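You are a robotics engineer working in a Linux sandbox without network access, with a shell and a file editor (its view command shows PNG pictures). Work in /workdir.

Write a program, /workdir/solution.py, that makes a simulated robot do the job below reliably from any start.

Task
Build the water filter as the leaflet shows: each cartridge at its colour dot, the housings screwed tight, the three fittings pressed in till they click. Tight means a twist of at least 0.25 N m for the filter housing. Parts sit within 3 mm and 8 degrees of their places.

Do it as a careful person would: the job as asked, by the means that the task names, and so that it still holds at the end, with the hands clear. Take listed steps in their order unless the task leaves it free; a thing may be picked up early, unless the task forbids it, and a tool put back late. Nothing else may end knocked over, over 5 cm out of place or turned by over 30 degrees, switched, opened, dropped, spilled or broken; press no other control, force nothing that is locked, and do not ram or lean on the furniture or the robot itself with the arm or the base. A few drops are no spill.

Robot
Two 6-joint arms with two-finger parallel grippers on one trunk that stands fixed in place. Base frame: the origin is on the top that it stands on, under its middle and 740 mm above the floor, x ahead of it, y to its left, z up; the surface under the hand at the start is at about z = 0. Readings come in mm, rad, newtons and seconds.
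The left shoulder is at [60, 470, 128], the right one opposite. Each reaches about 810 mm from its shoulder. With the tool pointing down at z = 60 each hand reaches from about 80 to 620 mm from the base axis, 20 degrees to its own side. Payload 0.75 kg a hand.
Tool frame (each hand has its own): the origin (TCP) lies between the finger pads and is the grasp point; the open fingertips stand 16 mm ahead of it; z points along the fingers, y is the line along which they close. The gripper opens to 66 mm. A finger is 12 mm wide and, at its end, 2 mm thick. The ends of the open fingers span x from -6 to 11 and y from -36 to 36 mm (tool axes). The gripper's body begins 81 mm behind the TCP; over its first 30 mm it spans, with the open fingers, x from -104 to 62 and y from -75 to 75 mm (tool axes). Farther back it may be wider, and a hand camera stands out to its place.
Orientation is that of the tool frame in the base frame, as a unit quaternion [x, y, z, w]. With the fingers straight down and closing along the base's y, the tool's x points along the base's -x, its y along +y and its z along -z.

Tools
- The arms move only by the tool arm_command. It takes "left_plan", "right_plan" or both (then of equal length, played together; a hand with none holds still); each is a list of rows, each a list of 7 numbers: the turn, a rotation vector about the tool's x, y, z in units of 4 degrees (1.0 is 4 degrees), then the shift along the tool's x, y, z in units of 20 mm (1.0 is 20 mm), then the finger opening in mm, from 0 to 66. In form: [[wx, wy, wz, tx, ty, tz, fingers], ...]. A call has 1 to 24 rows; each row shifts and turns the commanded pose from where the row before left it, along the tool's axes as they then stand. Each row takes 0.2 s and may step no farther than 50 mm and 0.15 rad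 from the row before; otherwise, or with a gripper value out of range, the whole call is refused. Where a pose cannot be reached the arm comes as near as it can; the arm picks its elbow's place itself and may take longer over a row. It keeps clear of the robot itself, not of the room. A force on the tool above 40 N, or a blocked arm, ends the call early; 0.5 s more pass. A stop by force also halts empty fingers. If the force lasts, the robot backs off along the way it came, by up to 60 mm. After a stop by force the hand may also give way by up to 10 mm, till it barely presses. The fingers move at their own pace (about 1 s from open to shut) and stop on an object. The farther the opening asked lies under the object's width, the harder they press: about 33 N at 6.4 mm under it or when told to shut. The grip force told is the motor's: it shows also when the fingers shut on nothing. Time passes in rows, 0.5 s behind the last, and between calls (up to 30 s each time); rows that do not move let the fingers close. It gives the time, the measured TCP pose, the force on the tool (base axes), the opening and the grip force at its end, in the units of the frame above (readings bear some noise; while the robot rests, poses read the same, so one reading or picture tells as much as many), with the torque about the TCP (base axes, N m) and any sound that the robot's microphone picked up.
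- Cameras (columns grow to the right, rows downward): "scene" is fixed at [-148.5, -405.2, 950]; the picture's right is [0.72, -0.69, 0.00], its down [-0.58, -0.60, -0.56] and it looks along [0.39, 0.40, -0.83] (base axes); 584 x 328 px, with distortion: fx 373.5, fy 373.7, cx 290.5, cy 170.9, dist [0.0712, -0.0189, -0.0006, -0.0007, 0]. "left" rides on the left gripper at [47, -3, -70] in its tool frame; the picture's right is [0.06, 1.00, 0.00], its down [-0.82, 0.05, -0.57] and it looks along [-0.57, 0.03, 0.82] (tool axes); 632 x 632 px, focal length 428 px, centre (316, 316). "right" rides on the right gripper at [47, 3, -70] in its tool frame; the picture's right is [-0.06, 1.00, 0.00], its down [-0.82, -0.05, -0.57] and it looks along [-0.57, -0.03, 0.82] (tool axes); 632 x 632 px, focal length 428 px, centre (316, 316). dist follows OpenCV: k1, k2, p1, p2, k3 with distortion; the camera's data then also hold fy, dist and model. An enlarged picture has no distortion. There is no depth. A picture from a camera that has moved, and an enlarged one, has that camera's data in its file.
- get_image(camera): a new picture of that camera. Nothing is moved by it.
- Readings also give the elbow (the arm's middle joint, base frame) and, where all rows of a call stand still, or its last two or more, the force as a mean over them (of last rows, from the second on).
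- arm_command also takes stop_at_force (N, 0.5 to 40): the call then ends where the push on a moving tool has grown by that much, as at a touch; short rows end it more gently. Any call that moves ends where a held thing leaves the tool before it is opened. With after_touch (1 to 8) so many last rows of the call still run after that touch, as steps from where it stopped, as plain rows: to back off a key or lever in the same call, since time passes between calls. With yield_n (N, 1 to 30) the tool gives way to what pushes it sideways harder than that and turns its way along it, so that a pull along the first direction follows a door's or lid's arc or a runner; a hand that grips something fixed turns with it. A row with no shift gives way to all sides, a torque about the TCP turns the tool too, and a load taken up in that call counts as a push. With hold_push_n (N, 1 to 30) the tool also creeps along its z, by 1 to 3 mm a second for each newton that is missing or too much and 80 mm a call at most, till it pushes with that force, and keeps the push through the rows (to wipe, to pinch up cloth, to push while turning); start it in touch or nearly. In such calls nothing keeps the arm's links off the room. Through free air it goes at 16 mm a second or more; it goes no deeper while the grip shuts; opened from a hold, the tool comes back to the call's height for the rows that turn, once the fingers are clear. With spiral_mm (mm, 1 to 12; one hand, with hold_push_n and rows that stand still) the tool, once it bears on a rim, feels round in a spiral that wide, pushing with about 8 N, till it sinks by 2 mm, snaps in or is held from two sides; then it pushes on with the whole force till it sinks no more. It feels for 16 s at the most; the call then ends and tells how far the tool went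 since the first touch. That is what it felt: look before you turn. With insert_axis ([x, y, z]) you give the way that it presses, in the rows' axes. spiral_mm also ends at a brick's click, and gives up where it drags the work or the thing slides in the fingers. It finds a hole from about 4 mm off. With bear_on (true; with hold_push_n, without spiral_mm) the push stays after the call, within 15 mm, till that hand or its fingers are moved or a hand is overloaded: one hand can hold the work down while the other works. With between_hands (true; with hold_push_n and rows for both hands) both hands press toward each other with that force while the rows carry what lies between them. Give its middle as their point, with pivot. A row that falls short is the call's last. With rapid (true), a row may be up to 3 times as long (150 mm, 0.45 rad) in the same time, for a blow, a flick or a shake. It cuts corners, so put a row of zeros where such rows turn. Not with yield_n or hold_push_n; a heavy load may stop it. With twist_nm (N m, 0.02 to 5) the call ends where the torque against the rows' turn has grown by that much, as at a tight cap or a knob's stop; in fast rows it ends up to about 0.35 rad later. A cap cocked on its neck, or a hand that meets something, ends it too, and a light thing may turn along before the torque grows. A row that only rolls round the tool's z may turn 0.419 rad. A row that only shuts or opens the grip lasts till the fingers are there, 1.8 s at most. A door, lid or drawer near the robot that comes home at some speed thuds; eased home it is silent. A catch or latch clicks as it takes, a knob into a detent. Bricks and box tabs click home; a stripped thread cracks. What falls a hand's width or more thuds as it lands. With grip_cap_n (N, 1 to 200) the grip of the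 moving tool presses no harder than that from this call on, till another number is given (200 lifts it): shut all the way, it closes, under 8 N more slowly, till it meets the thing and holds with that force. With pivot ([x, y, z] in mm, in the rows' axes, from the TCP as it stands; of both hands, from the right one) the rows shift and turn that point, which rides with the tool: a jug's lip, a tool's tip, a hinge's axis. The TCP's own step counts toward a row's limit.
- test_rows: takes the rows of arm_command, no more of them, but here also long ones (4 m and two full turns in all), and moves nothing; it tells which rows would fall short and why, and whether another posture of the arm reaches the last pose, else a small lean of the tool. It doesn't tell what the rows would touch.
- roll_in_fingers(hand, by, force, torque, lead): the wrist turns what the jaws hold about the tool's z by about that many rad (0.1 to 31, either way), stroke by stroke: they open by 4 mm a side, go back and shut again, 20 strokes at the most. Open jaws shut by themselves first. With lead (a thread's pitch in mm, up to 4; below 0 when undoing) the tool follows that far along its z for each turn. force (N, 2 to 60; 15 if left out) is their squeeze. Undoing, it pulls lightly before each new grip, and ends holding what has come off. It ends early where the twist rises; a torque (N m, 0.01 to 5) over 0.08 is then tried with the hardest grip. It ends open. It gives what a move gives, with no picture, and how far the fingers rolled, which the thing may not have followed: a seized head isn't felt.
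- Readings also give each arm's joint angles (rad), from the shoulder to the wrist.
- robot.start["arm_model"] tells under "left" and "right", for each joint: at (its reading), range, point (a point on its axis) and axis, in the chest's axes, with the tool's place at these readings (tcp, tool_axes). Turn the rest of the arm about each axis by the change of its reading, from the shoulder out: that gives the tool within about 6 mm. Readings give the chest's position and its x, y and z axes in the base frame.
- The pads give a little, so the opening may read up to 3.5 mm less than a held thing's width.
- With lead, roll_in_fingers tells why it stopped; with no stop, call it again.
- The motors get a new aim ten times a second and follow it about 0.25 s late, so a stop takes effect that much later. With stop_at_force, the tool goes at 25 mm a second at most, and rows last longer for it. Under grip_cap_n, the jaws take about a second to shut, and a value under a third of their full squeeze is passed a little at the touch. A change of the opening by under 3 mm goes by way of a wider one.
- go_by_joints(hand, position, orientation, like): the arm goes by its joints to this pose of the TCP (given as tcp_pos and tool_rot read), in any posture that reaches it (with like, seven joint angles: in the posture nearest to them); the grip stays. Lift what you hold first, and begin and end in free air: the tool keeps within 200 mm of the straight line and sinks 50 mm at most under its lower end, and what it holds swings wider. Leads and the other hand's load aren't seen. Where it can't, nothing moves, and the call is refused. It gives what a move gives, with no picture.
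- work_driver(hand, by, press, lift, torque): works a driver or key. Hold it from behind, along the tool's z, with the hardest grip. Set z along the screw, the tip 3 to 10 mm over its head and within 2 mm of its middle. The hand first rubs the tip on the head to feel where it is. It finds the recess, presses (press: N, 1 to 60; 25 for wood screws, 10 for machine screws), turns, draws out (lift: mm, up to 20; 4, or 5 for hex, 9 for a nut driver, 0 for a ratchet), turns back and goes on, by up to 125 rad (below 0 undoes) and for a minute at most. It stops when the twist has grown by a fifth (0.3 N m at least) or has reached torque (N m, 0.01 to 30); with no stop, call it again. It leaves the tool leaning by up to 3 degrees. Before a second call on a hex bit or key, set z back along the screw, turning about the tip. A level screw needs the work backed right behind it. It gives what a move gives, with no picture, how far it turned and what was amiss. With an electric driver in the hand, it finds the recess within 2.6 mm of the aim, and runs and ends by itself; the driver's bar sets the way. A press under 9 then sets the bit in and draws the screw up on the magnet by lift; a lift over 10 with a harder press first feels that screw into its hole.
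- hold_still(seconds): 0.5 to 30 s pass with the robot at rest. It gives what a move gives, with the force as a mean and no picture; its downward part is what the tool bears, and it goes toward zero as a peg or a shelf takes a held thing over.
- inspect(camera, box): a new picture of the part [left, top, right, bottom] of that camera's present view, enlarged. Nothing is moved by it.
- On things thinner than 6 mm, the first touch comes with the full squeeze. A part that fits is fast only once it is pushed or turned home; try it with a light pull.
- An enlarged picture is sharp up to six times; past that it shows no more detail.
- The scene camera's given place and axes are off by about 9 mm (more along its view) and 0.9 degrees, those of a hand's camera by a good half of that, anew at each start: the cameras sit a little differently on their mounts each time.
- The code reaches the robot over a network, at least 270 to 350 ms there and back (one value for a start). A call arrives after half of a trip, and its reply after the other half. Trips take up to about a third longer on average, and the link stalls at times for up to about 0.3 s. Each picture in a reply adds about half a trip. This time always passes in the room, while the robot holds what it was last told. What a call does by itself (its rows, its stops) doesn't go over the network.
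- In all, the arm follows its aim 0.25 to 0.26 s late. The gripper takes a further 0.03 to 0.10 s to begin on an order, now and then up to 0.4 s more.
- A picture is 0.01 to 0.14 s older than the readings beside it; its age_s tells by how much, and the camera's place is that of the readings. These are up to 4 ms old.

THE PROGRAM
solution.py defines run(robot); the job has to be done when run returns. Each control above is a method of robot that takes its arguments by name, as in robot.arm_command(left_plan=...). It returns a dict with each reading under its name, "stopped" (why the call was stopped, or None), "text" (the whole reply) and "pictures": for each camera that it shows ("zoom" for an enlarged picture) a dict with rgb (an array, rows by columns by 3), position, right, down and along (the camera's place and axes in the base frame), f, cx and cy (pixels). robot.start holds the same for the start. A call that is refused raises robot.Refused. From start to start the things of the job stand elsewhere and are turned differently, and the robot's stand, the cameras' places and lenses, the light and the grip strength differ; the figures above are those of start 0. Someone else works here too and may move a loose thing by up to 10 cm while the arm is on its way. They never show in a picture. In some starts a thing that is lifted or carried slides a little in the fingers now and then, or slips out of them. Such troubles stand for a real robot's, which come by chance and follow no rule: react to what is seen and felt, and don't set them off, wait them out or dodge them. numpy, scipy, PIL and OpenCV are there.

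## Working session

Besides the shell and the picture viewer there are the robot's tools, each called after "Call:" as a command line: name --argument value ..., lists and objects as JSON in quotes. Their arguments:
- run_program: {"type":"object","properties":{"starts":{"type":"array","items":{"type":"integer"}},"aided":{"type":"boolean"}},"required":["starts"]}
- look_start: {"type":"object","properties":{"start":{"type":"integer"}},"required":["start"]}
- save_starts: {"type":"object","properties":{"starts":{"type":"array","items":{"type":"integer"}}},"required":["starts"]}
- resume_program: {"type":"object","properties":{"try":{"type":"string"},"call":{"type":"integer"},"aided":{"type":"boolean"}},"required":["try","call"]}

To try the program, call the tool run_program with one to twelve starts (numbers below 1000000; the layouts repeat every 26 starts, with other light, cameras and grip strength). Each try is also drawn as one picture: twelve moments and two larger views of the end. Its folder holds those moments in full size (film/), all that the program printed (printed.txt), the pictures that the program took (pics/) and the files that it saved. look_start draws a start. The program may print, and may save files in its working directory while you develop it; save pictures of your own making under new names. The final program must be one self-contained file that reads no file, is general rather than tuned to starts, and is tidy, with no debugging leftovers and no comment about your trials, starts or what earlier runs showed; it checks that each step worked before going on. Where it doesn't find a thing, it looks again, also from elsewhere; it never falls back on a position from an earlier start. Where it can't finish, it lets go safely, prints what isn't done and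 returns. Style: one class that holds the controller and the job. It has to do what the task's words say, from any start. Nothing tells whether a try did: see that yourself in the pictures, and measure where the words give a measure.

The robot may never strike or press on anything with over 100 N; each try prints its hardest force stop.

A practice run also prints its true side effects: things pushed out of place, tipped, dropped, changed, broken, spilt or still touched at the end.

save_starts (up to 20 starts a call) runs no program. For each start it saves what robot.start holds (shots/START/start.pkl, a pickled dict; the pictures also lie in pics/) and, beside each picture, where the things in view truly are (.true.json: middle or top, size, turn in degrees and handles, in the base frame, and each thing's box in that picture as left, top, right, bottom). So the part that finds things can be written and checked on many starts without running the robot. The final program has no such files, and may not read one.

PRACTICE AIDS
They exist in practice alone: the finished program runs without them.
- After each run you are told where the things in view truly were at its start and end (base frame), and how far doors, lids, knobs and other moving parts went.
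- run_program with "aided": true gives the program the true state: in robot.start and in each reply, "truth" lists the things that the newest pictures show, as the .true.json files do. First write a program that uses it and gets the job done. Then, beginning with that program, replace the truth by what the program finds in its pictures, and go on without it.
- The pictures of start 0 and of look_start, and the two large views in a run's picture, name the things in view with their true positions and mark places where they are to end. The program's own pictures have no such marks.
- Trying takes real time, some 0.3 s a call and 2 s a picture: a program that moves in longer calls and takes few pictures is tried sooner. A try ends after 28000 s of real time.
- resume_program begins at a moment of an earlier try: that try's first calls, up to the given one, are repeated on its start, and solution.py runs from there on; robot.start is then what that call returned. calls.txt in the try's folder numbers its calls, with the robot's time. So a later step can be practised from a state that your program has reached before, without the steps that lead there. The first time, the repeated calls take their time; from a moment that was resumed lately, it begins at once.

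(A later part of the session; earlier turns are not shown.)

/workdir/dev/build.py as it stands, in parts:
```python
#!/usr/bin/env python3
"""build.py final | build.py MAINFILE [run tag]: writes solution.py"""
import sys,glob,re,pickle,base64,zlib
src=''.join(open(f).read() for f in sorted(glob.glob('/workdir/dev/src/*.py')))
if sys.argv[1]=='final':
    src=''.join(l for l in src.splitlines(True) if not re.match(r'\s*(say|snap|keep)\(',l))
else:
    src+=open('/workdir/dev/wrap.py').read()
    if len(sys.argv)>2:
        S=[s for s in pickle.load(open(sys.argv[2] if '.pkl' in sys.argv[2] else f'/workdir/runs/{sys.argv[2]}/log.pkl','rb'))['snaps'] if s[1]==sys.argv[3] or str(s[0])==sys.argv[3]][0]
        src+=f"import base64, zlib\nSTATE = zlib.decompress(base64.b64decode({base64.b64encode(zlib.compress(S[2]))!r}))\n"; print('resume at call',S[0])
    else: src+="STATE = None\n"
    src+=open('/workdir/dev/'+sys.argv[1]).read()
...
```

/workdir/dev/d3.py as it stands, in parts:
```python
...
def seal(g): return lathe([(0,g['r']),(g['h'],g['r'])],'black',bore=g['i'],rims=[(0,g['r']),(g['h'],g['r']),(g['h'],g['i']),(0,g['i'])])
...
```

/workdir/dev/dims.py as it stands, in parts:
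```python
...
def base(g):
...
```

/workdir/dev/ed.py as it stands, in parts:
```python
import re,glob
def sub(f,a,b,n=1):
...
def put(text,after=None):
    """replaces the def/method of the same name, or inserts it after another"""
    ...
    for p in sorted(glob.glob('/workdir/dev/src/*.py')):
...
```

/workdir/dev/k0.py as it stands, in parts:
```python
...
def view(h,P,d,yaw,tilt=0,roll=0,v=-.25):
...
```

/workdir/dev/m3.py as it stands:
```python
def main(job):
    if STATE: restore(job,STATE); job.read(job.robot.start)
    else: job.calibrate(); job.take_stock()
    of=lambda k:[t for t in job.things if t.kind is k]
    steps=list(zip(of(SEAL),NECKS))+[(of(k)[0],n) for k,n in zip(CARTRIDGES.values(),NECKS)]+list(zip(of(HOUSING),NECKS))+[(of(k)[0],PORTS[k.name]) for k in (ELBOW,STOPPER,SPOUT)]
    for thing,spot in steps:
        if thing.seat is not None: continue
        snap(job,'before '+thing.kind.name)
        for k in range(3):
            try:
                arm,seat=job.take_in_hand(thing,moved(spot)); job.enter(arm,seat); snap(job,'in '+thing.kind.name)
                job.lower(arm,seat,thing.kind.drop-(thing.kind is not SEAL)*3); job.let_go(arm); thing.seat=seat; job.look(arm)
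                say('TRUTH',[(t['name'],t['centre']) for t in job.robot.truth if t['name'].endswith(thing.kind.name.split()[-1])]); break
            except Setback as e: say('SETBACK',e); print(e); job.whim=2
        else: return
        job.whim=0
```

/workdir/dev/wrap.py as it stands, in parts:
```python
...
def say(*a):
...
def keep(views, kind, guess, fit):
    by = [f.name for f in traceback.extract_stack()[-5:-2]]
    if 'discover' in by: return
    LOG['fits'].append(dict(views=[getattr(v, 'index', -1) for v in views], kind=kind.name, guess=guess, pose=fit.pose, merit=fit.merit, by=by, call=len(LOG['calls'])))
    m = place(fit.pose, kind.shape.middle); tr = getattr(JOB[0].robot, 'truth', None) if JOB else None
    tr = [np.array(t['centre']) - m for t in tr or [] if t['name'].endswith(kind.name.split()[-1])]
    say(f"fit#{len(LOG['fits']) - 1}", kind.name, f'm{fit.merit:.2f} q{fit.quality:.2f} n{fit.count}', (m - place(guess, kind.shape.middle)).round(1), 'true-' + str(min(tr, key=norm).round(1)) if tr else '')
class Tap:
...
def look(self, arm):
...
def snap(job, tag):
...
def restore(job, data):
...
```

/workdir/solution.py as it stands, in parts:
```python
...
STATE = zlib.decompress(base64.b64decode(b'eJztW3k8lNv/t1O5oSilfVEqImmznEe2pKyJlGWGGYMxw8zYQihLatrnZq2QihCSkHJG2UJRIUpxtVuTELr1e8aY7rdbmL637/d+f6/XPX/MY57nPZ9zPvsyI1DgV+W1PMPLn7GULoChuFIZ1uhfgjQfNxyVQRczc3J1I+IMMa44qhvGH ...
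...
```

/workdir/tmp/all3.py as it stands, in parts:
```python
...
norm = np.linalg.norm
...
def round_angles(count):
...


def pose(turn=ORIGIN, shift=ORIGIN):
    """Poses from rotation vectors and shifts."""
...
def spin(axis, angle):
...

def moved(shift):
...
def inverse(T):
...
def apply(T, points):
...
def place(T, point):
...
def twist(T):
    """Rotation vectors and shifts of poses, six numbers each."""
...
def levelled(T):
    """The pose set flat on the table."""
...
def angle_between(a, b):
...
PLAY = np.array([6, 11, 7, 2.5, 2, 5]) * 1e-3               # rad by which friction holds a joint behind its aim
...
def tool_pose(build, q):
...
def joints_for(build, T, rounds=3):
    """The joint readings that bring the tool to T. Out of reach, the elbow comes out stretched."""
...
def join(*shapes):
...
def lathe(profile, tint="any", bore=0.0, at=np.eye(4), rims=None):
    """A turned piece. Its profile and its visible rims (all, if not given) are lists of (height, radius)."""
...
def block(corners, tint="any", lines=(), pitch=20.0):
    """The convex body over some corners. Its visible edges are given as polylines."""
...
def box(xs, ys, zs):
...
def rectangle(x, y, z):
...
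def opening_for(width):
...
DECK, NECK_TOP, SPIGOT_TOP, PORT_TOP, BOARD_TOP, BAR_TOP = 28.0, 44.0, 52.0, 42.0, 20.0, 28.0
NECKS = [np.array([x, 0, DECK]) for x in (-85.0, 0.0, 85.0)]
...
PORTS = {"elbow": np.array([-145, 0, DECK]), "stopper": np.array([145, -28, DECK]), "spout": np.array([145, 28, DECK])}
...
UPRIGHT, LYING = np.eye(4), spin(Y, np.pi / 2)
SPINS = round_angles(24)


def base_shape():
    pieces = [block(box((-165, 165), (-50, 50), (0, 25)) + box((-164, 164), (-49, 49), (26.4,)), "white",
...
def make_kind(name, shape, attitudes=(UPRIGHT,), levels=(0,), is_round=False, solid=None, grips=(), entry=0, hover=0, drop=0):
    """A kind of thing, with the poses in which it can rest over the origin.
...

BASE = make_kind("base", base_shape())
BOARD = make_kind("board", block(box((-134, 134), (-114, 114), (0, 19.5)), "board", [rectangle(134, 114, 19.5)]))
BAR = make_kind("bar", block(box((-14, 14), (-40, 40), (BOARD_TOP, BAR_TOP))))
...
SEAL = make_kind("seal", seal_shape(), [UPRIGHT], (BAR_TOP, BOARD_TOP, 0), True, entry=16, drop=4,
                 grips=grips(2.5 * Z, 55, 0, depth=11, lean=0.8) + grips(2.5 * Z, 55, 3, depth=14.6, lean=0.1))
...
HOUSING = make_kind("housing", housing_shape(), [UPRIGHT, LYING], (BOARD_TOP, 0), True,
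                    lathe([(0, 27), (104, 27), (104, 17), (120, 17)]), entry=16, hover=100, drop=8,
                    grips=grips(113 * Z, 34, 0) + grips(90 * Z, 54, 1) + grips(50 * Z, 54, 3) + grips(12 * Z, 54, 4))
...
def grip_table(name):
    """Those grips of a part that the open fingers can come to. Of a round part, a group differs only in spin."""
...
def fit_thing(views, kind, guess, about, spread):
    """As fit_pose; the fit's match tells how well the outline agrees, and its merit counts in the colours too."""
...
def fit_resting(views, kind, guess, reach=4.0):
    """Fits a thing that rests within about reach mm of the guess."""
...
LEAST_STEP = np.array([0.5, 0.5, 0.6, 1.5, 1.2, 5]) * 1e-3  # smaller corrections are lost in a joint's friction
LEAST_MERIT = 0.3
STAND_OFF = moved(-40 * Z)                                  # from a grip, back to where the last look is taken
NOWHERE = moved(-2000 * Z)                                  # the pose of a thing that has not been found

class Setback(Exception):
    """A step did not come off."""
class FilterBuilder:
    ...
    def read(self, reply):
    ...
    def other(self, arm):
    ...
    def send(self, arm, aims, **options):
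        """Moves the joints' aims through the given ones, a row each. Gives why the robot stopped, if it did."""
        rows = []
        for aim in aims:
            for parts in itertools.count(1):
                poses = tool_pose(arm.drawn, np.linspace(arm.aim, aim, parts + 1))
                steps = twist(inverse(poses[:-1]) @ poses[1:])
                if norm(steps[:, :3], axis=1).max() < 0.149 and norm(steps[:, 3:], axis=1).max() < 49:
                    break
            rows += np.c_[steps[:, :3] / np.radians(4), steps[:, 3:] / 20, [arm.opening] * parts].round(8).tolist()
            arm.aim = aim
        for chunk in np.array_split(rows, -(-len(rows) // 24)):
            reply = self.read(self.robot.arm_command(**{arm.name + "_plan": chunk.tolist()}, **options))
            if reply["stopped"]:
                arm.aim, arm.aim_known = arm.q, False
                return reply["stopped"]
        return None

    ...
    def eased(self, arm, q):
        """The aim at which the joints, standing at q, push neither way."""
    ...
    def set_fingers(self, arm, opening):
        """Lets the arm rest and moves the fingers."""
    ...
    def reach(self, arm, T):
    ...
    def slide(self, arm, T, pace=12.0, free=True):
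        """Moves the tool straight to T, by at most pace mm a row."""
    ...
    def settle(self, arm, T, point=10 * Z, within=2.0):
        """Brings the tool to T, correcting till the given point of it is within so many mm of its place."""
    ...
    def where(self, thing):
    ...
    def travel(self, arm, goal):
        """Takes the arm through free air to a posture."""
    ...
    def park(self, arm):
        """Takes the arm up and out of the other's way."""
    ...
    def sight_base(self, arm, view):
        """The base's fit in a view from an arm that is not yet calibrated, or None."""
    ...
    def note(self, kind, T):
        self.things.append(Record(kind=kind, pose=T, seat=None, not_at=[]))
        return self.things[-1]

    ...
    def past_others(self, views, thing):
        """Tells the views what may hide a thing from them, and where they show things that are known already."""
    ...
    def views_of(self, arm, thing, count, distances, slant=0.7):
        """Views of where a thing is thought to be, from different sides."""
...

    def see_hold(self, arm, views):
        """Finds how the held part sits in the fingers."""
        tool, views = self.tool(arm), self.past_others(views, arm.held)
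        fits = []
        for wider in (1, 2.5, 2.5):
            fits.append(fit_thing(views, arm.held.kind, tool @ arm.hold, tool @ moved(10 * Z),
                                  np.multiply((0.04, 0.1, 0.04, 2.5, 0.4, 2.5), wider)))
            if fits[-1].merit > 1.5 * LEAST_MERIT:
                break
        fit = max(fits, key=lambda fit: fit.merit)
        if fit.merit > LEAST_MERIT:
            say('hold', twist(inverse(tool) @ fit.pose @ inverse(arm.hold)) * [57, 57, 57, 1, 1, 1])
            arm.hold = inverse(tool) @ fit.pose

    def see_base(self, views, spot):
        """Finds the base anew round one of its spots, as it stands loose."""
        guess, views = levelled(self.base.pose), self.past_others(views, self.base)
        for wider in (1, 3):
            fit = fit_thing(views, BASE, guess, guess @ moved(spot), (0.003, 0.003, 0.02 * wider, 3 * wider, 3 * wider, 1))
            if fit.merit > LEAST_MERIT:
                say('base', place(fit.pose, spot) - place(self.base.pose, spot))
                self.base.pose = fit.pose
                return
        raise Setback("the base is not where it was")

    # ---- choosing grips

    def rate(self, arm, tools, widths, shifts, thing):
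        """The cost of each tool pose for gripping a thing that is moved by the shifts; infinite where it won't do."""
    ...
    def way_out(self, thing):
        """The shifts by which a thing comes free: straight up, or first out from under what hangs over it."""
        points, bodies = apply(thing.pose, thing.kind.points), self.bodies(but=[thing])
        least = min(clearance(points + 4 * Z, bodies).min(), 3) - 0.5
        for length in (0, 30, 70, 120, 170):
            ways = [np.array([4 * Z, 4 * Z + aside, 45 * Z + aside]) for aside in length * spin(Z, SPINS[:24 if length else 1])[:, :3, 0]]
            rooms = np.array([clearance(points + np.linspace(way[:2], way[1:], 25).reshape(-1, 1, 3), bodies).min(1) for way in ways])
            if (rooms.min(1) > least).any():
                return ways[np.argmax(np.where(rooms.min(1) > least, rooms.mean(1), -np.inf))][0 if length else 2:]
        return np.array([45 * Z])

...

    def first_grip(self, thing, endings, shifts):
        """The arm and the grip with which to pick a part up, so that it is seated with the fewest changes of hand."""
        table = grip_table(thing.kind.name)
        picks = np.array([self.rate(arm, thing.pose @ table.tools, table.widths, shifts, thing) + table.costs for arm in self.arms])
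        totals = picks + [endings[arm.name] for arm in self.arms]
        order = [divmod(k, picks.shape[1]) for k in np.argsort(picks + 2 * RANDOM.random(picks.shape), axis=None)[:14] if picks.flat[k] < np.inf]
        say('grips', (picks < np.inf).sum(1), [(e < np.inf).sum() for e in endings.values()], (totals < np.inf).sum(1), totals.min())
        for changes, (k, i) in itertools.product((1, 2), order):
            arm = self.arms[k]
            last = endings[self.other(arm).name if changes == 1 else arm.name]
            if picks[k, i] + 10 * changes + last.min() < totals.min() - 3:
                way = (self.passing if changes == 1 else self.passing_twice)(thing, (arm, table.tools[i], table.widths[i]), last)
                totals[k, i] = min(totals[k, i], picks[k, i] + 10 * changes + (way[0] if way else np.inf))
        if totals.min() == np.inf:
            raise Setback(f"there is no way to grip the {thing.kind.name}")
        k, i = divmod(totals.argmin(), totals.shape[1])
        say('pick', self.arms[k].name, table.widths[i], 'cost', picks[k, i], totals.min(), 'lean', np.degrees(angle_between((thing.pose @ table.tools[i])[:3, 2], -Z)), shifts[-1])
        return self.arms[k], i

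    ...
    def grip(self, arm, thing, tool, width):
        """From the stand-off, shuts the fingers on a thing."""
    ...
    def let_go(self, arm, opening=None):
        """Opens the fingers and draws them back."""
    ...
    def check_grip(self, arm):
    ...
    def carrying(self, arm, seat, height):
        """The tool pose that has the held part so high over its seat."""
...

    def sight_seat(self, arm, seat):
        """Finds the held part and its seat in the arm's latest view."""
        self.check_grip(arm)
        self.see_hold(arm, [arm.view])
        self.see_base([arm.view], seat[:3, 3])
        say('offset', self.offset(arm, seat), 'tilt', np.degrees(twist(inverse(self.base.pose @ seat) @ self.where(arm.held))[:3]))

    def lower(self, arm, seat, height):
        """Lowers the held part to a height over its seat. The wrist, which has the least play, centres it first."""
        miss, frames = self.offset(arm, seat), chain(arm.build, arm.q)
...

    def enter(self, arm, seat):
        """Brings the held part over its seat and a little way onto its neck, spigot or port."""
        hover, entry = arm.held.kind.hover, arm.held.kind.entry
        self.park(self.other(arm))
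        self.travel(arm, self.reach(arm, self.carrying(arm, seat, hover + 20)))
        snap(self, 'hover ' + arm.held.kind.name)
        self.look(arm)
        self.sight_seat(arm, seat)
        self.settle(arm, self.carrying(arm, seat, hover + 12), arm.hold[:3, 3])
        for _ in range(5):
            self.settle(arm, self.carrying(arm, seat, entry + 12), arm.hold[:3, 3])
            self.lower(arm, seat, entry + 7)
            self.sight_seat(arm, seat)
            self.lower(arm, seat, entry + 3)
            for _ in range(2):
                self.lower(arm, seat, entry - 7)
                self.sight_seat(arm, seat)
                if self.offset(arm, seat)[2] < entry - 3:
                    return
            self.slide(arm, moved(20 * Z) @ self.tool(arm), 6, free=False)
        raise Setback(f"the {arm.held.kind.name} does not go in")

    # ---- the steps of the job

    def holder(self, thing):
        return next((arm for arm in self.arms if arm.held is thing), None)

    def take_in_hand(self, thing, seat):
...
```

View /workdir/tmp/a.png

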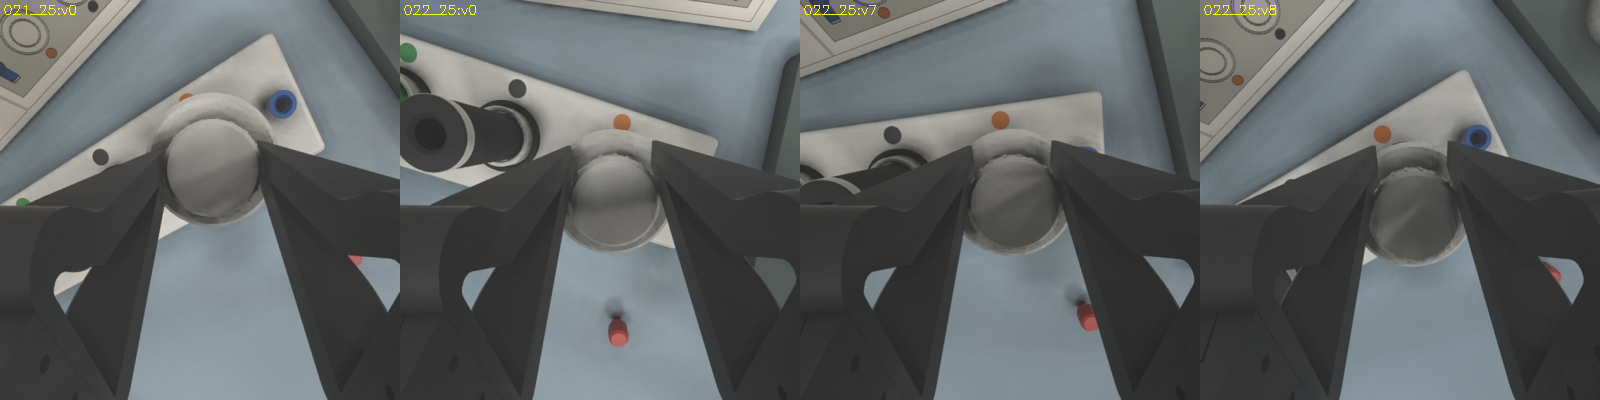

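```bash
cd /workdir/dev; python - <<'E'
from ed import *
put('''
    def see_hold(self, arm, views):
        """Finds how the held part sits in the fingers."""
        tool, views = self.tool(arm), self.past_others(views, arm.held)
        fits = []
        for wider in (1, 2.5, 4):
            fits.append(fit_thing(views, arm.held.kind, tool @ arm.hold, tool @ moved(10 * Z),
                                  np.multiply((0.04, 0.1, 0.04, 2.5, 0.4, 2.5), wider)))
            if fits[-1].match > 0.55:
                break
        fit = max(fits, key=lambda fit: fit.match)
        if fit.match > LEAST_MERIT:
            say('hold', twist(inverse(tool) @ fit.pose @ inverse(arm.hold)) * [57, 57, 57, 1, 1, 1])
            arm.hold = inverse(tool) @ fit.pose
''')
put('''
    def see_base(self, views, spot):
        """Finds the base anew round one of its spots, as it stands loose. Says whether enough of it showed."""
        guess, views = levelled(self.base.pose), self.past_others(views, self.base)
        for wider in (1, 3):
            fit = fit_thing(views, BASE, guess, guess @ moved(spot), (0.003, 0.003, 0.02 * wider, 3 * wider, 3 * wider, 1))
            if fit.match > 0.45 and fit.count > 30 * wider:
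                say('base', place(fit.pose, spot) - place(self.base.pose, spot))
                self.base.pose = fit.pose
                return fit.count > 70
        return False
''')
put('''
    def best_stroke(self, thing):
        """The arm, the jaws' width and the row of grips through which a housing on its neck is best turned."""
        table, strokes = grip_table(thing.kind.name), []
        for arm in self.arms:
            tools = self.where(thing) @ table.tools
            costs, q = self.rate(arm, tools, table.widths, [], thing), joints_for(arm.build, tools)
            for group in set(table.groups[table.costs < 2]):
                run = []
                for i in np.tile(np.flatnonzero(table.groups == group)[::-1], 2):
                    run = run[-23:] + [i] if run and abs(q[i] - q[run[-1]]).max() < 0.6 else [i]
                    run = run * bool(costs[i] < np.inf)
                    if len(run) > 2:
                        lean = angle_between(tools[i, :3, 2], -Z)
                        strokes.append((20 / (len(run) - 1) + costs[run].max() / 2 + 3 * lean - table.widths[i] / 10, arm, run))
        if not strokes:
            raise Setback("there is no way to turn the housing")
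        _, arm, run = min(strokes, key=lambda stroke: stroke[0])
        say('stroke', arm.name, table.widths[run[0]], len(run), 'lean', np.degrees(angle_between(table.tools[run[0], :3, 2], -Z)))
        return arm, table.widths[run[0]], table.tools[run]
''',after='first_grip')
sub('c_','''block(box((-134, 134), (-114, 114), (0, 19.5)), "board", [rectangle(134, 114, 19.5)]))''','''block(box((-134, 134), (-114, 114), (0, 19.5)), "board", [rectangle(134, 114, 19.5)]),
                  solid=block(box((-134, 134), (-114, 114), (-50, 19.5)), pitch=500))''')
sub('c_','BASE = make_kind("base", base_shape())','''BASE = make_kind("base", base_shape(), solid=join(
    base_shape(), block(box((-165, 165), (-50, 50), (-50, DECK)), pitch=500),
    *(lathe([(-10, 9), (14, 9)], at=moved(port)) for port in PORTS.values())))''')
sub('g_','points, bodies = apply(thing.pose, thing.kind.points), self.bodies(but=[thing])','''boards = [other for other in self.things if other.kind is BOARD or other.kind is BAR]
        points, bodies = apply(thing.pose, thing.kind.points), self.bodies(but=[thing, *boards])''')
E
sed -i "s/f'm{fit.merit:.2f} q/f'm{fit.merit:.2f} t{fit.match:.2f} q/" wrap.py
cat > m5.py <<'E'
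def main(job):
    restore(job,STATE); job.read(job.robot.start); arm=[a for a in job.arms if a.held][0]; thing=arm.held
    T=inverse(job.base.pose)@job.where(thing); neck=min(NECKS,key=lambda n:norm(n-T[:3,3]))
    def tr(): return [(t['centre'][2],[v for k,v in t.items() if 'turn' in k or 'yaw' in k][0]) for t in job.robot.truth if t['name'] in('filter housing','water filter base') and abs(t['centre'][1])<150]
    job.let_go(arm); thing.seat=moved(neck+6*Z)
    arm,width,tools=job.best_stroke(thing); job.park(job.other(arm)); job.set_fingers(arm,66)
    job.travel(arm,job.reach(arm,job.where(thing)@tools[0]@STAND_OFF)); job.see_base([job.look(arm)],neck)
    job.grip(arm,thing,tools[0],width); snap(job,'gripped')
    for a in range(min(len(tools)-1,12)):
            q=job.reach(arm,job.where(thing)@spin(Z,-SPINS[1]*(a+np.linspace(0,1,6)))@tools[0]); aims=job.eased(arm,q)+np.sign(q[-1]-q[0])*arm.play*(abs(q[-1]-q[0])>.004)
            st=job.send(arm,[*aims,aims[-1],aims[-1],aims[-1]]); tq=arm.torque; job.look(arm)
            say('turn',a,'lag',1000*twist(inverse(job.tool(arm))@tool_pose(arm.build,q[-1]))[2],arm.force,tq,st,tr(),arm.gap)
E
python build.py m5.py 022_start25 12
```

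```text
resume at call 12
1604 lines
```

Call:
resume_program --try "022_start25" --call 408 --aided true

```text
start 25: the program ran to its end; ended at 1081 s after 35 calls; force stops 0; side effects: filter housing2 is still touched; picture: runs/023_start25/film.png
truly, at the start (base frame, mm): water filter base middle [424.0, 6.0, 26.0], turned 80.0 degrees; housing seal middle [283.0, 277.0, 31.0], turned -90.0 degrees; orange filter cartridge middle [366.0, 473.0, 50.0], turned 106.0 degrees; housing seal middle [368.0, 277.0, 31.0], turned -90.0 degrees; black filter cartridge middle [503.0, 470.0, 50.0], turned 3.0 degrees; housing seal middle [453.0, 277.0, 31.0], turned -90.0 degrees; green filter cartridge middle [122.0, 301.0, 50.0], turned 153.0 degrees; filter housing middle [313.0, -372.0, 80.0], turned 26.0 degrees; filter housing middle [387.0, -276.0, 80.0], turned -88.0 degrees; filter housing middle [480.0, -254.0, 80.0], turned 70.0 degrees; inlet elbow middle [69.0, -196.0, 8.0], turned -104.0 degrees; filter spout middle [364.0, -499.0, 10.0], turned -175.0 degrees; drain stopper middle [253.0, -109.0, 16.0], turned -152.0 degrees; cartridge board middle [368.0, 330.0, 14.0], turned -90.0 degrees; water filter leaflet middle [627.0, 25.0, 133.0], turned -90.0 degrees; housing board middle [389.0, -336.0, 10.0], turned -88.0 degrees
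truly, at the end (base frame, mm): water filter base middle [441.0, 11.0, 26.0], turned 70.0 degrees; housing seal middle [412.0, -69.0, 31.0], turned 98.0 degrees; orange filter cartridge middle [411.0, -69.0, 78.0], turned -90.0 degrees; housing seal middle [441.0, 11.0, 31.0], turned -126.0 degrees; black filter cartridge middle [441.0, 11.0, 78.0], turned 155.0 degrees; housing seal middle [469.0, 92.0, 31.0], turned -155.0 degrees; green filter cartridge middle [470.0, 91.0, 78.0], turned -31.0 degrees; filter housing middle [313.0, -372.0, 80.0], turned 26.0 degrees; filter housing middle [387.0, -276.0, 80.0], turned -88.0 degrees; filter housing middle [412.0, -69.0, 93.0], turned -79.0 degrees; inlet elbow middle [69.0, -196.0, 8.0], turned -104.0 degrees; filter spout middle [364.0, -499.0, 10.0], turned -175.0 degrees; drain stopper middle [253.0, -109.0, 16.0], turned -152.0 degrees; water filter leaflet middle [637.0, 23.0, 133.0], turned -92.0 degrees; housing board middle [389.0, -336.0, 10.0], turned -88.0 degrees; cartridge board middle [368.0, 330.0, 14.0], turned -90.0 degrees
calls 35 pics 13 real 117 cpu 3
```

```bash
cd /workdir/runs; cat > ../dev/ev <<'E'
#!/bin/bash
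# ev [run] : events without the fits
cd /workdir/runs; d=${1:-$(ls -d 0*|tail -1)}; d=${d/_s*t/_}; d=${d/_/_start}; echo $d; grep -vE "${2:-fit#| base \[| hold \[}" $d/events.txt | tr -s ' ' | sed 's/\.0\b//g;s/\[ /[/g;s/ \]/]/g' | cut -c1-${W:-200}
E
chmod +x ../dev/ev; ../dev/ev
```

```text
023_start25
[2] stroke right 54 23 lean 0.00
[10] at grip [-0.11 0.17 0.01 0.99 0.11 0.77]
[11] gap 53.10 of 54
[11] SNAP gripped
[13] turn 0 lag 2.74 [-0.7 -1.4 0.5] [0.12 0.1 0.07] None [(26, 79), (94, 49)] 53.10
[15] turn 1 lag 1.55 [0.2 0. 2.9] [0.08 0.13 0.08] None [(26, 79), (94, 34)] 53.10
[17] turn 2 lag 2.56 [-3.3 -3.8 -2.9] [-0.13 0.02 0.07] None [(26, 79), (94, 19)] 53.10
[19] turn 3 lag 1.19 [-5.5 -5. -4.5] [0.32 -0.09 0.07] None [(26, 79), (94, 4)] 53.10
[21] turn 4 lag 0.12 [-3.9 -5. -4.8] [0.27 -0.16 0.06] None [(26, 80), (93, -11)] 53.10
[23] turn 5 lag 1.58 [-3.5 -4.2 -5.5] [0.17 -0.15 0.11] None [(26, 80), (94, -26)] 53.10
[25] turn 6 lag 3.73 [-0.6 -1.1 -1.1] [-0.18 0.34 0.09] None [(26, 80), (93, -40)] 53.10
[27] turn 7 lag 6.32 [-3.2 -5.1 -5.6] [0.08 0.03 0.08] None [(26, 80), (93, -55)] 53.10
[29] turn 8 lag 14.15 [-2. -1.2 -0.9] [-0.06 -0.03 0.33] None [(26, 79), (93, -67)] 52.50
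[31] turn 9 lag 31.59 [-4.3 -4.5 -2.7] [0.02 0.01 0.67] None [(26, 71), (93, -78)] 52.50
[33] turn 10 lag 30.25 [-7.1 -5.5 -1.3] [-0.01 0.03 0.45] None [(26, 69), (93, -80)] 52.50
[35] turn 11 lag 21.98 [-4.3 -3. 0.9] [-0.13 0.03 0.3] None [(26, 70), (93, -79)] 49.70
[35] SNAP end
```

```bash
cd /workdir/dev; python - <<'E'
from ed import *
put('''
    def leads(self, arm, path):
        """The aims that lead the joints along a path, each ahead by its play; where they end, and their last headings."""
        path = np.array([arm.q, *path])
        away = abs(path - arm.q) > LEAST_STEP
        anchor, heading, aims = arm.q, np.sign(path[away.argmax(0), range(6)] - arm.q), []
        for q, offset in zip(path, self.eased(arm, path) - path):
            going = abs(q - anchor) > LEAST_STEP
            anchor, heading = np.where(going, q, anchor), np.where(going, np.sign(q - anchor), heading)
            aims.append(anchor + heading * arm.play + offset)
        return aims, anchor, heading
''',after='eased')
put('''
    def drive(self, arm, path, free=True, fine=False):
        """Moves the joints along a path and eases them. Free moves teach bias and play; fine ones end with a look."""
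        aims, end, heading = self.leads(arm, path)
        stopped = self.send(arm, [*aims, aims[-1], aims[-1], self.eased(arm, end)])
        if stopped:
            raise Setback(f"the {arm.name} arm {stopped}")
        if fine:
            self.look(arm)
        if free:
            miss = np.clip(end - arm.q, -0.012, 0.012)
            arm.bias = np.clip(arm.bias + 0.55 * miss, -0.03, 0.03)
            arm.play = np.clip(arm.play + 0.2 * miss * heading, 0.5 * PLAY, 1.7 * PLAY)
''')
sub('e_','arm.aim, arm.aim_known = arm.q, False','arm.aim, arm.aim_known = arm.q + arm.bias, False')
put('''
    def enter(self, arm, seat):
        """Brings the held part over its seat and a little way onto its neck, spigot or port."""
        kind = arm.held.kind
        self.park(self.other(arm))
        self.travel(arm, self.reach(arm, self.carrying(arm, seat, kind.hover + 20)))
        snap(self, 'hover ' + arm.held.kind.name)
        self.look(arm)
        if not self.sight_seat(arm, seat):
            self.find_base(seat[:3, 3], self.other(arm))
            self.park(self.other(arm))
            self.travel(arm, self.reach(arm, self.carrying(arm, seat, kind.hover + 20)))
        self.settle(arm, self.carrying(arm, seat, kind.hover + 12), arm.hold[:3, 3])
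        for _ in range(4):
            self.settle(arm, self.carrying(arm, seat, kind.entry + 12), arm.hold[:3, 3])
            self.lower(arm, seat, kind.entry + 7)
            self.sight_seat(arm, seat)
            self.lower(arm, seat, kind.entry + 3)
            for _ in range(2):
                self.lower(arm, seat, max(kind.entry - 9, kind.drop - 4))
                self.sight_seat(arm, seat)
                offset = self.offset(arm, seat)
                if offset[2] < max(kind.entry - 5, kind.drop + 1) and norm(offset[:2]) < 2.5:
                    return
            self.slide(arm, moved(20 * Z) @ self.tool(arm), 6, free=False)
        raise Setback(f"the {kind.name} does not go in")
''')
put('''
    def sight_seat(self, arm, seat):
        """Finds the held part and its seat in the arm's latest view. Says whether the base showed well."""
        self.check_grip(arm)
        self.see_hold(arm, [arm.view])
        shown = self.see_base([arm.view], seat[:3, 3])
        say('offset', self.offset(arm, seat), 'tilt', np.degrees(twist(inverse(self.base.pose @ seat) @ self.where(arm.held))[:3]))
        return shown
''')
put('''
    def turn(self, arm, thing, angle, torque, pace):
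        """Turns a gripped housing down its thread, slowly near the seal. Says whether the torque stopped it."""
        start, axis, angles = self.tool(arm), self.where(thing), [0.0]
        while angles[-1] < angle:
            near = thing.seat[2, 3] - DECK - angles[-1] * LEAD < SEAL_TOP + 0.5
            angles.append(min(angles[-1] + (min(pace, 0.04) if near else pace), angle))
        angles = np.array(angles)
        way = axis @ pose(np.outer(-angles, Z), np.outer(-2 - angles * LEAD, Z)) @ inverse(axis) @ start
        aims = self.leads(arm, self.reach(arm, way))[0]
        stopped = self.send(arm, aims[:2]) or self.send(arm, aims[2:], twist_nm=torque)
        turned = -twist(self.tool(arm) @ inverse(way))[:, 2] + angles
        turned = turned[norm(self.reach(arm, way) - arm.q, axis=1).argmin()]
        thing.seat = moved(-min(turned * LEAD, thing.seat[2, 3] - DECK - SEAL_TOP) * Z) @ thing.seat
        say('turned', turned, 'of', angle, 'height', thing.seat[2, 3] - DECK, arm.force, arm.torque, arm.gap)
        return bool(stopped) and "twist" in stopped
''',after='enter')
put('''
    def screw_down(self, thing):
        """Turns a housing that stands on its neck, stroke by stroke, till it is tight."""
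        arm, width, tools = self.best_stroke(thing)
        stroke = SPINS[len(tools) - 1] - PROOF_TURN
        self.park(self.other(arm))
        self.set_fingers(arm, opening_for(width))
        for _ in range(int(25 / stroke) + 2):
            self.travel(arm, self.reach(arm, self.where(thing) @ tools[0] @ STAND_OFF))
            self.see_base([self.look(arm)], thing.seat[:3, 3])
            fit = fit_resting(self.past_others([arm.view], thing), HOUSING, self.where(thing), 2)
            if fit.merit < LEAST_MERIT:
                raise Setback("the housing is not where it was")
            self.base.pose = moved((place(fit.pose, 100 * Z) - place(self.where(thing), 100 * Z)) * (1, 1, 0)) @ self.base.pose
            self.grip(arm, thing, tools[0], width)
            thing.fast = self.turn(arm, thing, stroke, 0.2, 0.12) and self.turn(arm, thing, PROOF_TURN, TIGHT, 0.012)
            self.let_go(arm, opening_for(width))
            if thing.fast:
                return
        raise Setback("the housing does not come tight")
''',after='take_in_hand')
put('''
    def find_base(self, spot, arm):
        """Finds the base with an arm's camera: where it was, else round there."""
        for distances in ((220, 340), (340, 460), (340, 460)):
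            views = self.views_of(arm, self.base, 2, distances)
            if self.see_base(views, spot):
                return
            fits = [fit for view in views if (fit := self.sight_base(arm, view))]
            if fits:
                self.base.pose = max(fits, key=lambda fit: fit.quality).pose
        raise Setback("the base is nowhere to be seen")
''',after='see_base')
sub('c_','SPINS = round_angles(24)\n','SPINS = round_angles(24)\nTHREAD_TOP, SEAL_TOP = 14.0, 5.0    # heights of a housing over the deck: set on, and screwed down\nLEAD = 3 / (2 * np.pi)              # of the thread, in mm per rad\n')
sub('c_','hover=100, drop=8','hover=100, drop=THREAD_TOP')
sub('e_','LEAST_MERIT = 0.3\n','LEAST_MERIT = 0.3\nTIGHT, PROOF_TURN = 0.33, 0.2                               # a tight housing stops this turn with this torque (N m)\n')
sub('f_','seat=None, not_at=[]','seat=None, fast=False, not_at=[]')
E
python - <<'E'
s=open('/workdir/dev/m3.py').read()
s=s.replace("job.lower(arm,seat,thing.kind.drop-(thing.kind is not SEAL)*3); job.let_go(arm); thing.seat=seat; job.look(arm)","""job.lower(arm,seat,thing.kind.drop-(thing.kind is not SEAL)*3); job.let_go(arm); thing.seat=seat
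                if thing.kind is HOUSING: thing.seat=moved(spot+14*Z); snap(job,'screw'); job.screw_down(thing)
                job.look(arm)""").replace("(t['name'],t['centre'])","t['centre']")
open('/workdir/dev/m3.py','w').write(s)
E
python build.py m3.py 020_start25 'before housing'
```

```text
resume at call 261
1669 lines
```

Call:
resume_program --try "020_start25" --call 261 --aided true

```text
start 25: the program ran to its end; ended at 1032 s after 137 calls; force stops 0; side effects: none; picture: runs/024_start25/film.png
truly, at the start (base frame, mm): water filter base middle [424.0, 6.0, 26.0], turned 80.0 degrees; housing seal middle [283.0, 277.0, 31.0], turned -90.0 degrees; orange filter cartridge middle [366.0, 473.0, 50.0], turned 106.0 degrees; housing seal middle [368.0, 277.0, 31.0], turned -90.0 degrees; black filter cartridge middle [503.0, 470.0, 50.0], turned 3.0 degrees; housing seal middle [453.0, 277.0, 31.0], turned -90.0 degrees; green filter cartridge middle [122.0, 301.0, 50.0], turned 153.0 degrees; filter housing middle [313.0, -372.0, 80.0], turned 26.0 degrees; filter housing middle [387.0, -276.0, 80.0], turned -88.0 degrees; filter housing middle [480.0, -254.0, 80.0], turned 70.0 degrees; inlet elbow middle [69.0, -196.0, 8.0], turned -104.0 degrees; filter spout middle [364.0, -499.0, 10.0], turned -175.0 degrees; drain stopper middle [253.0, -109.0, 16.0], turned -152.0 degrees; cartridge board middle [368.0, 330.0, 14.0], turned -90.0 degrees; water filter leaflet middle [627.0, 25.0, 133.0], turned -90.0 degrees; housing board middle [389.0, -336.0, 10.0], turned -88.0 degrees
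truly, at the end (base frame, mm): water filter base middle [427.0, 6.0, 26.0], turned 81.0 degrees; housing seal middle [427.0, 6.0, 31.0], turned -116.0 degrees; black filter cartridge middle [427.0, 6.0, 78.0], turned 165.0 degrees; housing seal middle [440.0, 90.0, 31.0], turned -144.0 degrees; green filter cartridge middle [441.0, 89.0, 78.0], turned -23.0 degrees; filter housing middle [313.0, -372.0, 80.0], turned 26.0 degrees; filter housing middle [387.0, -276.0, 80.0], turned -88.0 degrees; filter housing middle [413.0, -78.0, 93.0], turned -79.0 degrees; inlet elbow middle [69.0, -196.0, 8.0], turned -104.0 degrees; filter spout middle [364.0, -499.0, 10.0], turned -175.0 degrees; drain stopper middle [253.0, -109.0, 16.0], turned -152.0 degrees; water filter leaflet middle [627.0, 25.0, 133.0], turned -90.0 degrees; housing board middle [389.0, -336.0, 10.0], turned -88.0 degrees; cartridge board middle [368.0, 330.0, 14.0], turned -90.0 degrees
the housing does not come tight
a pose is out of the right arm's reach
a pose is out of the right arm's reach
calls 137 pics 25 real 332 cpu 18
```

```bash
cd /workdir/dev; ./ev '' 'fit#| base \[| hold \[|lowered|at grip|grips|offset' | head -90
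```

```text
024_start25
[0] SNAP before housing
[6] pick right 34 cost 0.10 0.54 lean 14.68 [0. 0. 45.]
[16] gap 32.40 of 34
[19] SNAP hover housing
[29] SNAP in housing
[33] SNAP screw
[33] stroke right 54 23 lean 0.00
[40] gap 53.40 of 54
[43] turned 5.56 of 5.56 height 11.34 [2.6 2.5 -0.3] [0.06 -0.06 0.12] 53.10
[52] gap 52.50 of 54
[55] turned 5.56 of 5.56 height 8.69 [4. 3.2 3.6] [0.04 0.31 0.04] 52.30
[64] gap 52.70 of 54
[67] turned 5.56 of 5.56 height 6.04 [4. 4.7 2.] [-0.14 0.26 0.07] 52.70
[79] gap 53.10 of 54
[82] robot: stopped in row 21 (right hand): the torque grew by the amount asked; the commanded pose is now the measured one
[82] turned 2.57 of 5.56 height 5.00 [-0.7 -0.7 -0.7] [0.14 0.11 -0.03] 52.50
[91] gap 53.20 of 54
[93] robot: stopped in row 3 (right hand): the torque grew by the amount asked; the commanded pose is now the measured one
[93] turned 0.03 of 5.56 height 5.00 [1.4 0.6 2.3] [0.2 0.13 -0.39] 53.20
[103] gap 53.40 of 54
[105] robot: stopped in row 3 (right hand): the torque grew by the amount asked; the commanded pose is now the measured one
[105] turned 0.02 of 5.56 height 5.00 [-1. -0.3 0.2] [-0.22 -0.26 -0.34] 53.40
[107] SETBACK the housing does not come tight
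[113] discover housing []
[120] discover housing [(0.67, array([416., -76., 91.])), (0.35, array([449., 49., 28.])), (0.34, array([451., 70., 28.]))]
[124] pick right 34 cost 0.21 2.20 lean 15.01 [0. 0. 45.]
[129] SETBACK a pose is out of the right arm's reach
[133] pick right 34 cost 0.19 1.73 lean 15.25 [0. 0. 45.]
[137] SETBACK a pose is out of the right arm's reach
[137] SNAP end
```

```bash
cd /workdir/dev; sed -i 's/"twist" in stopped/"torque" in stopped/' src/h_act.py; sed -i 's/TIGHT, PROOF_TURN = 0.33/TIGHT, PROOF_TURN = 0.36/' src/e_motion.py; python build.py m3.py 024_start25 screw
```

```text
resume at call 33
1669 lines
```

Call:
resume_program --try "024_start25" --call 294 --aided true

```text
start 25: the program ran to its end; ended at 2358 s after 649 calls; force stops 0; side effects: none; picture: runs/025_start25/film.png
truly, at the start (base frame, mm): water filter base middle [424.0, 6.0, 26.0], turned 80.0 degrees; housing seal middle [283.0, 277.0, 31.0], turned -90.0 degrees; orange filter cartridge middle [366.0, 473.0, 50.0], turned 106.0 degrees; housing seal middle [368.0, 277.0, 31.0], turned -90.0 degrees; black filter cartridge middle [503.0, 470.0, 50.0], turned 3.0 degrees; housing seal middle [453.0, 277.0, 31.0], turned -90.0 degrees; green filter cartridge middle [122.0, 301.0, 50.0], turned 153.0 degrees; filter housing middle [313.0, -372.0, 80.0], turned 26.0 degrees; filter housing middle [387.0, -276.0, 80.0], turned -88.0 degrees; filter housing middle [480.0, -254.0, 80.0], turned 70.0 degrees; inlet elbow middle [69.0, -196.0, 8.0], turned -104.0 degrees; filter spout middle [364.0, -499.0, 10.0], turned -175.0 degrees; drain stopper middle [253.0, -109.0, 16.0], turned -152.0 degrees; cartridge board middle [368.0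, 330.0, 14.0], turned -90.0 degrees; water filter leaflet middle [627.0, 25.0, 133.0], turned -90.0 degrees; housing board middle [389.0, -336.0, 10.0], turned -88.0 degrees
truly, at the end (base frame, mm): water filter base middle [423.0, 17.0, 26.0], turned 58.0 degrees; housing seal middle [378.0, -55.0, 31.0], turned 87.0 degrees; orange filter cartridge middle [378.0, -55.0, 78.0], turned -101.0 degrees; black filter cartridge middle [422.0, 17.0, 78.0], turned 142.0 degrees; housing seal middle [467.0, 90.0, 31.0], turned -167.0 degrees; green filter cartridge middle [468.0, 89.0, 78.0], turned -45.0 degrees; filter housing middle [468.0, 89.0, 93.0], turned 108.0 degrees; filter housing middle [423.0, 17.0, 93.0], turned 126.0 degrees; filter housing middle [378.0, -55.0, 102.0], turned -81.0 degrees; inlet elbow middle [354.0, -110.0, 51.0], turned 66.0 degrees; filter spout middle [501.0, 139.0, 112.0], turned 59.0 degrees; drain stopper middle [523.0, 125.0, 44.0], turned -168.0 degrees; water filter leaflet middle [643.0, 19.0, 133.0], turned -93.0 degrees; cartridge board middle [368.0, 330.0, 14.0], turned -90.0 degrees; housing board middle [389.0, -336.0, 10.0], turned -88.0 degrees
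the right arm stopped in row 19 (right hand): the held thing left the tool; the commanded pose is now the measured one
the elbow has slipped out of the fingers
calls 649 pics 125 real 1294 cpu 54
```

```bash
cd /workdir/dev; ./ev '' 'fit#| base \[| hold \[|lowered|at grip|grips|offset|of 54|5.56 of' | head -70
```

```text
025_start25
[0] SNAP before housing
[4] pick right 34 cost 1.64 3.28 lean 59.90 [0. 0. 45.]
[11] gap 32.50 of 34
[15] SNAP hover housing
[26] SNAP in housing
[30] SNAP screw
[30] stroke left 54 9 lean 30.00
[45] turned 1.88 of 1.89 height 13.10 [-2. 1.3 -0.5] [-0.12 -0.01 0.11] 53.10
[56] turned 1.89 of 1.89 height 12.20 [-4.1 2.9 1.2] [-0.14 -0.14 0.05] 53.40
[69] turned 1.88 of 1.89 height 11.30 [-4.2 3.2 -0.2] [0.18 0.11 0.1] 53.20
[81] turned 1.89 of 1.89 height 10.40 [-2.5 2.3 -0.4] [-0.09 0.05 0.09] 53.20
[95] turned 1.90 of 1.89 height 9.49 [-4. 3.9 0.5] [-0.11 -0.34 0.07] 52.80
[109] turned 1.89 of 1.89 height 8.59 [-2.3 1.9 -0.3] [0.15 -0.05 0.09] 52.20
[121] turned 1.89 of 1.89 height 7.69 [-4.1 3. -0.6] [-0.11 -0.07 0.08] 53.00
[134] turned 1.89 of 1.89 height 6.79 [-2.7 1.2 0.4] [0.16 0.2 0.1] 53.40
[144] turned 1.90 of 1.89 height 5.88 [-5.4 2.7 1.] [-0.02 -0.06 0.08] 53.40
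[159] robot: stopped in row 16 (left hand): the torque grew by the amount asked; the commanded pose is now the measured one
[159] turned 1.83 of 1.89 height 5.01 [1.7 0.4 4.8] [-0.05 0.03 -0.32] 53.20
[161] turned 0.18 of 0.20 height 5.00 [-6.6 4.9 -8.9] [-0.06 -0.03 0.27] 52.80
[176] robot: stopped in row 2 (left hand): the torque grew by the amount asked; the commanded pose is now the measured one
[176] turned 0.02 of 1.89 height 5.00 [-0.6 2.9 -0.1] [-0.15 0.1 -0.3] 52.80
[178] turned 0.17 of 0.20 height 5.00 [2.9 -6.1 -0.2] [0.1 0.04 0.59] 52.60
[190] robot: stopped in row 3 (left hand): the torque grew by the amount asked; the commanded pose is now the measured one
[190] turned 0.03 of 1.89 height 5.00 [-2.2 5.5 0.4] [-0.4 0.15 -0.36] 52.60
[192] turned 0.17 of 0.20 height 5.00 [1.9 -5.6 -1.2] [0.2 -0.14 0.75] 52.40
[205] robot: stopped in row 4 (left hand): the torque grew by the amount asked; the commanded pose is now the measured one
[205] turned 0.12 of 1.89 height 5.00 [-1.1 3. 0.] [-0.39 0.02 -0.33] 52.80
[207] turned 0.18 of 0.20 height 5.00 [0.8 -3.7 -2.4] [0.17 -0.09 0.61] 52.90
[221] robot: stopped in row 3 (left hand): the torque grew by the amount asked; the commanded pose is now the measured one
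[221] turned 0.08 of 1.89 height 5.00 [-1.6 3. 0.3] [-0.28 0.07 -0.19] 52.70
[223] robot: stopped in row 3 (left hand): the torque grew by the amount asked; the commanded pose is now the measured one
[223] turned 0.00 of 0.20 height 5.00 [-0.3 1.5 0.] [-0.36 0. -0.23] 52.70
[226] TRUTH [[313, -372, 80], [422, 17, 93], [378, -55, 102]]
[226] SNAP before housing
[232] pick right 34 cost 1.64 7.88 lean 59.89 [0. 0. 45.]
[240] gap 32.70 of 34
[243] SNAP hover housing
[265] SNAP in housing
[269] SNAP screw
[269] stroke left 54 10 lean 15.00
[281] turned 2.15 of 2.16 height 12.97 [-4. 3.1 -2.7] [-0.09 0.29 0.1] 52.60
[291] turned 2.16 of 2.16 height 11.95 [-5.6 4. -1.1] [0.1 -0.11 0.07] 53.00
[304] turned 2.14 of 2.16 height 10.92 [-4.8 4.2 -0.3] [0.18 0.32 0.08] 52.60
[318] turned 2.15 of 2.16 height 9.90 [-4.5 4. 0.3] [0.05 0.27 0.08] 53.40
[329] turned 2.15 of 2.16 height 8.87 [-3.6 3. -0.3] [-0.02 0.02 0.1] 52.40
[342] turned 2.15 of 2.16 height 7.85 [-5.4 5. 0.] [-0.1 -0.23 0.05] 52.90
[353] turned 2.15 of 2.16 height 6.82 [-3.8 3.4 -0.3] [0.16 0.29 0.1] 53.00
[364] turned 2.15 of 2.16 height 5.79 [-3.8 0.5 0.5] [0.01 0.1 0.08] 53.30
[375] robot: stopped in row 18 (left hand): the torque grew by the amount asked; the commanded pose is now the measured one
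[375] turned 1.96 of 2.16 height 5.00 [2.3 -0.3 4.3] [0.04 -0.09 -0.25] 53.00
[377] robot: stopped in row 5 (left hand): the torque grew by the amount asked; the commanded pose is now the measured one
[377] turned 0.02 of 0.20 height 5.00 [-0.3 0.6 0.6] [-0.03 0.09 -0.08] 52.40
[380] TRUTH [[468, 89, 93], [423, 17, 93], [378, -55, 102]]
[380] SNAP before elbow
[386] discover elbow [(0.49, array([-1., -169., 7.]))]
[386] pick right 10 cost 3.00 16.63 lean 0.17 [0. 0. 45.]
[393] gap 8.80 of 10
[394] SNAP pass elbow
[396] robot: heard: thud | stopped in row 19 (right hand): the held thing left the tool; the commanded pose is now the measured one
[396] SETBACK the right arm stopped in row 19 (right hand): the held thing left the tool; the commanded pose is now the measured one
[396] SNAP pass elbow
[399] lost 0.00 10
[399] SETBACK the elbow has slipped out of the fingers
[403] discover elbow []
[408] discover elbow []
[442] discover elbow []
[479] discover elbow [(0.48, array([170., -259., 9.]))]
[483] pick right 14 cost 2.13 16.50 lean 0.18 [0. 0. 45.]
[490] gap 12.80 of 14
```

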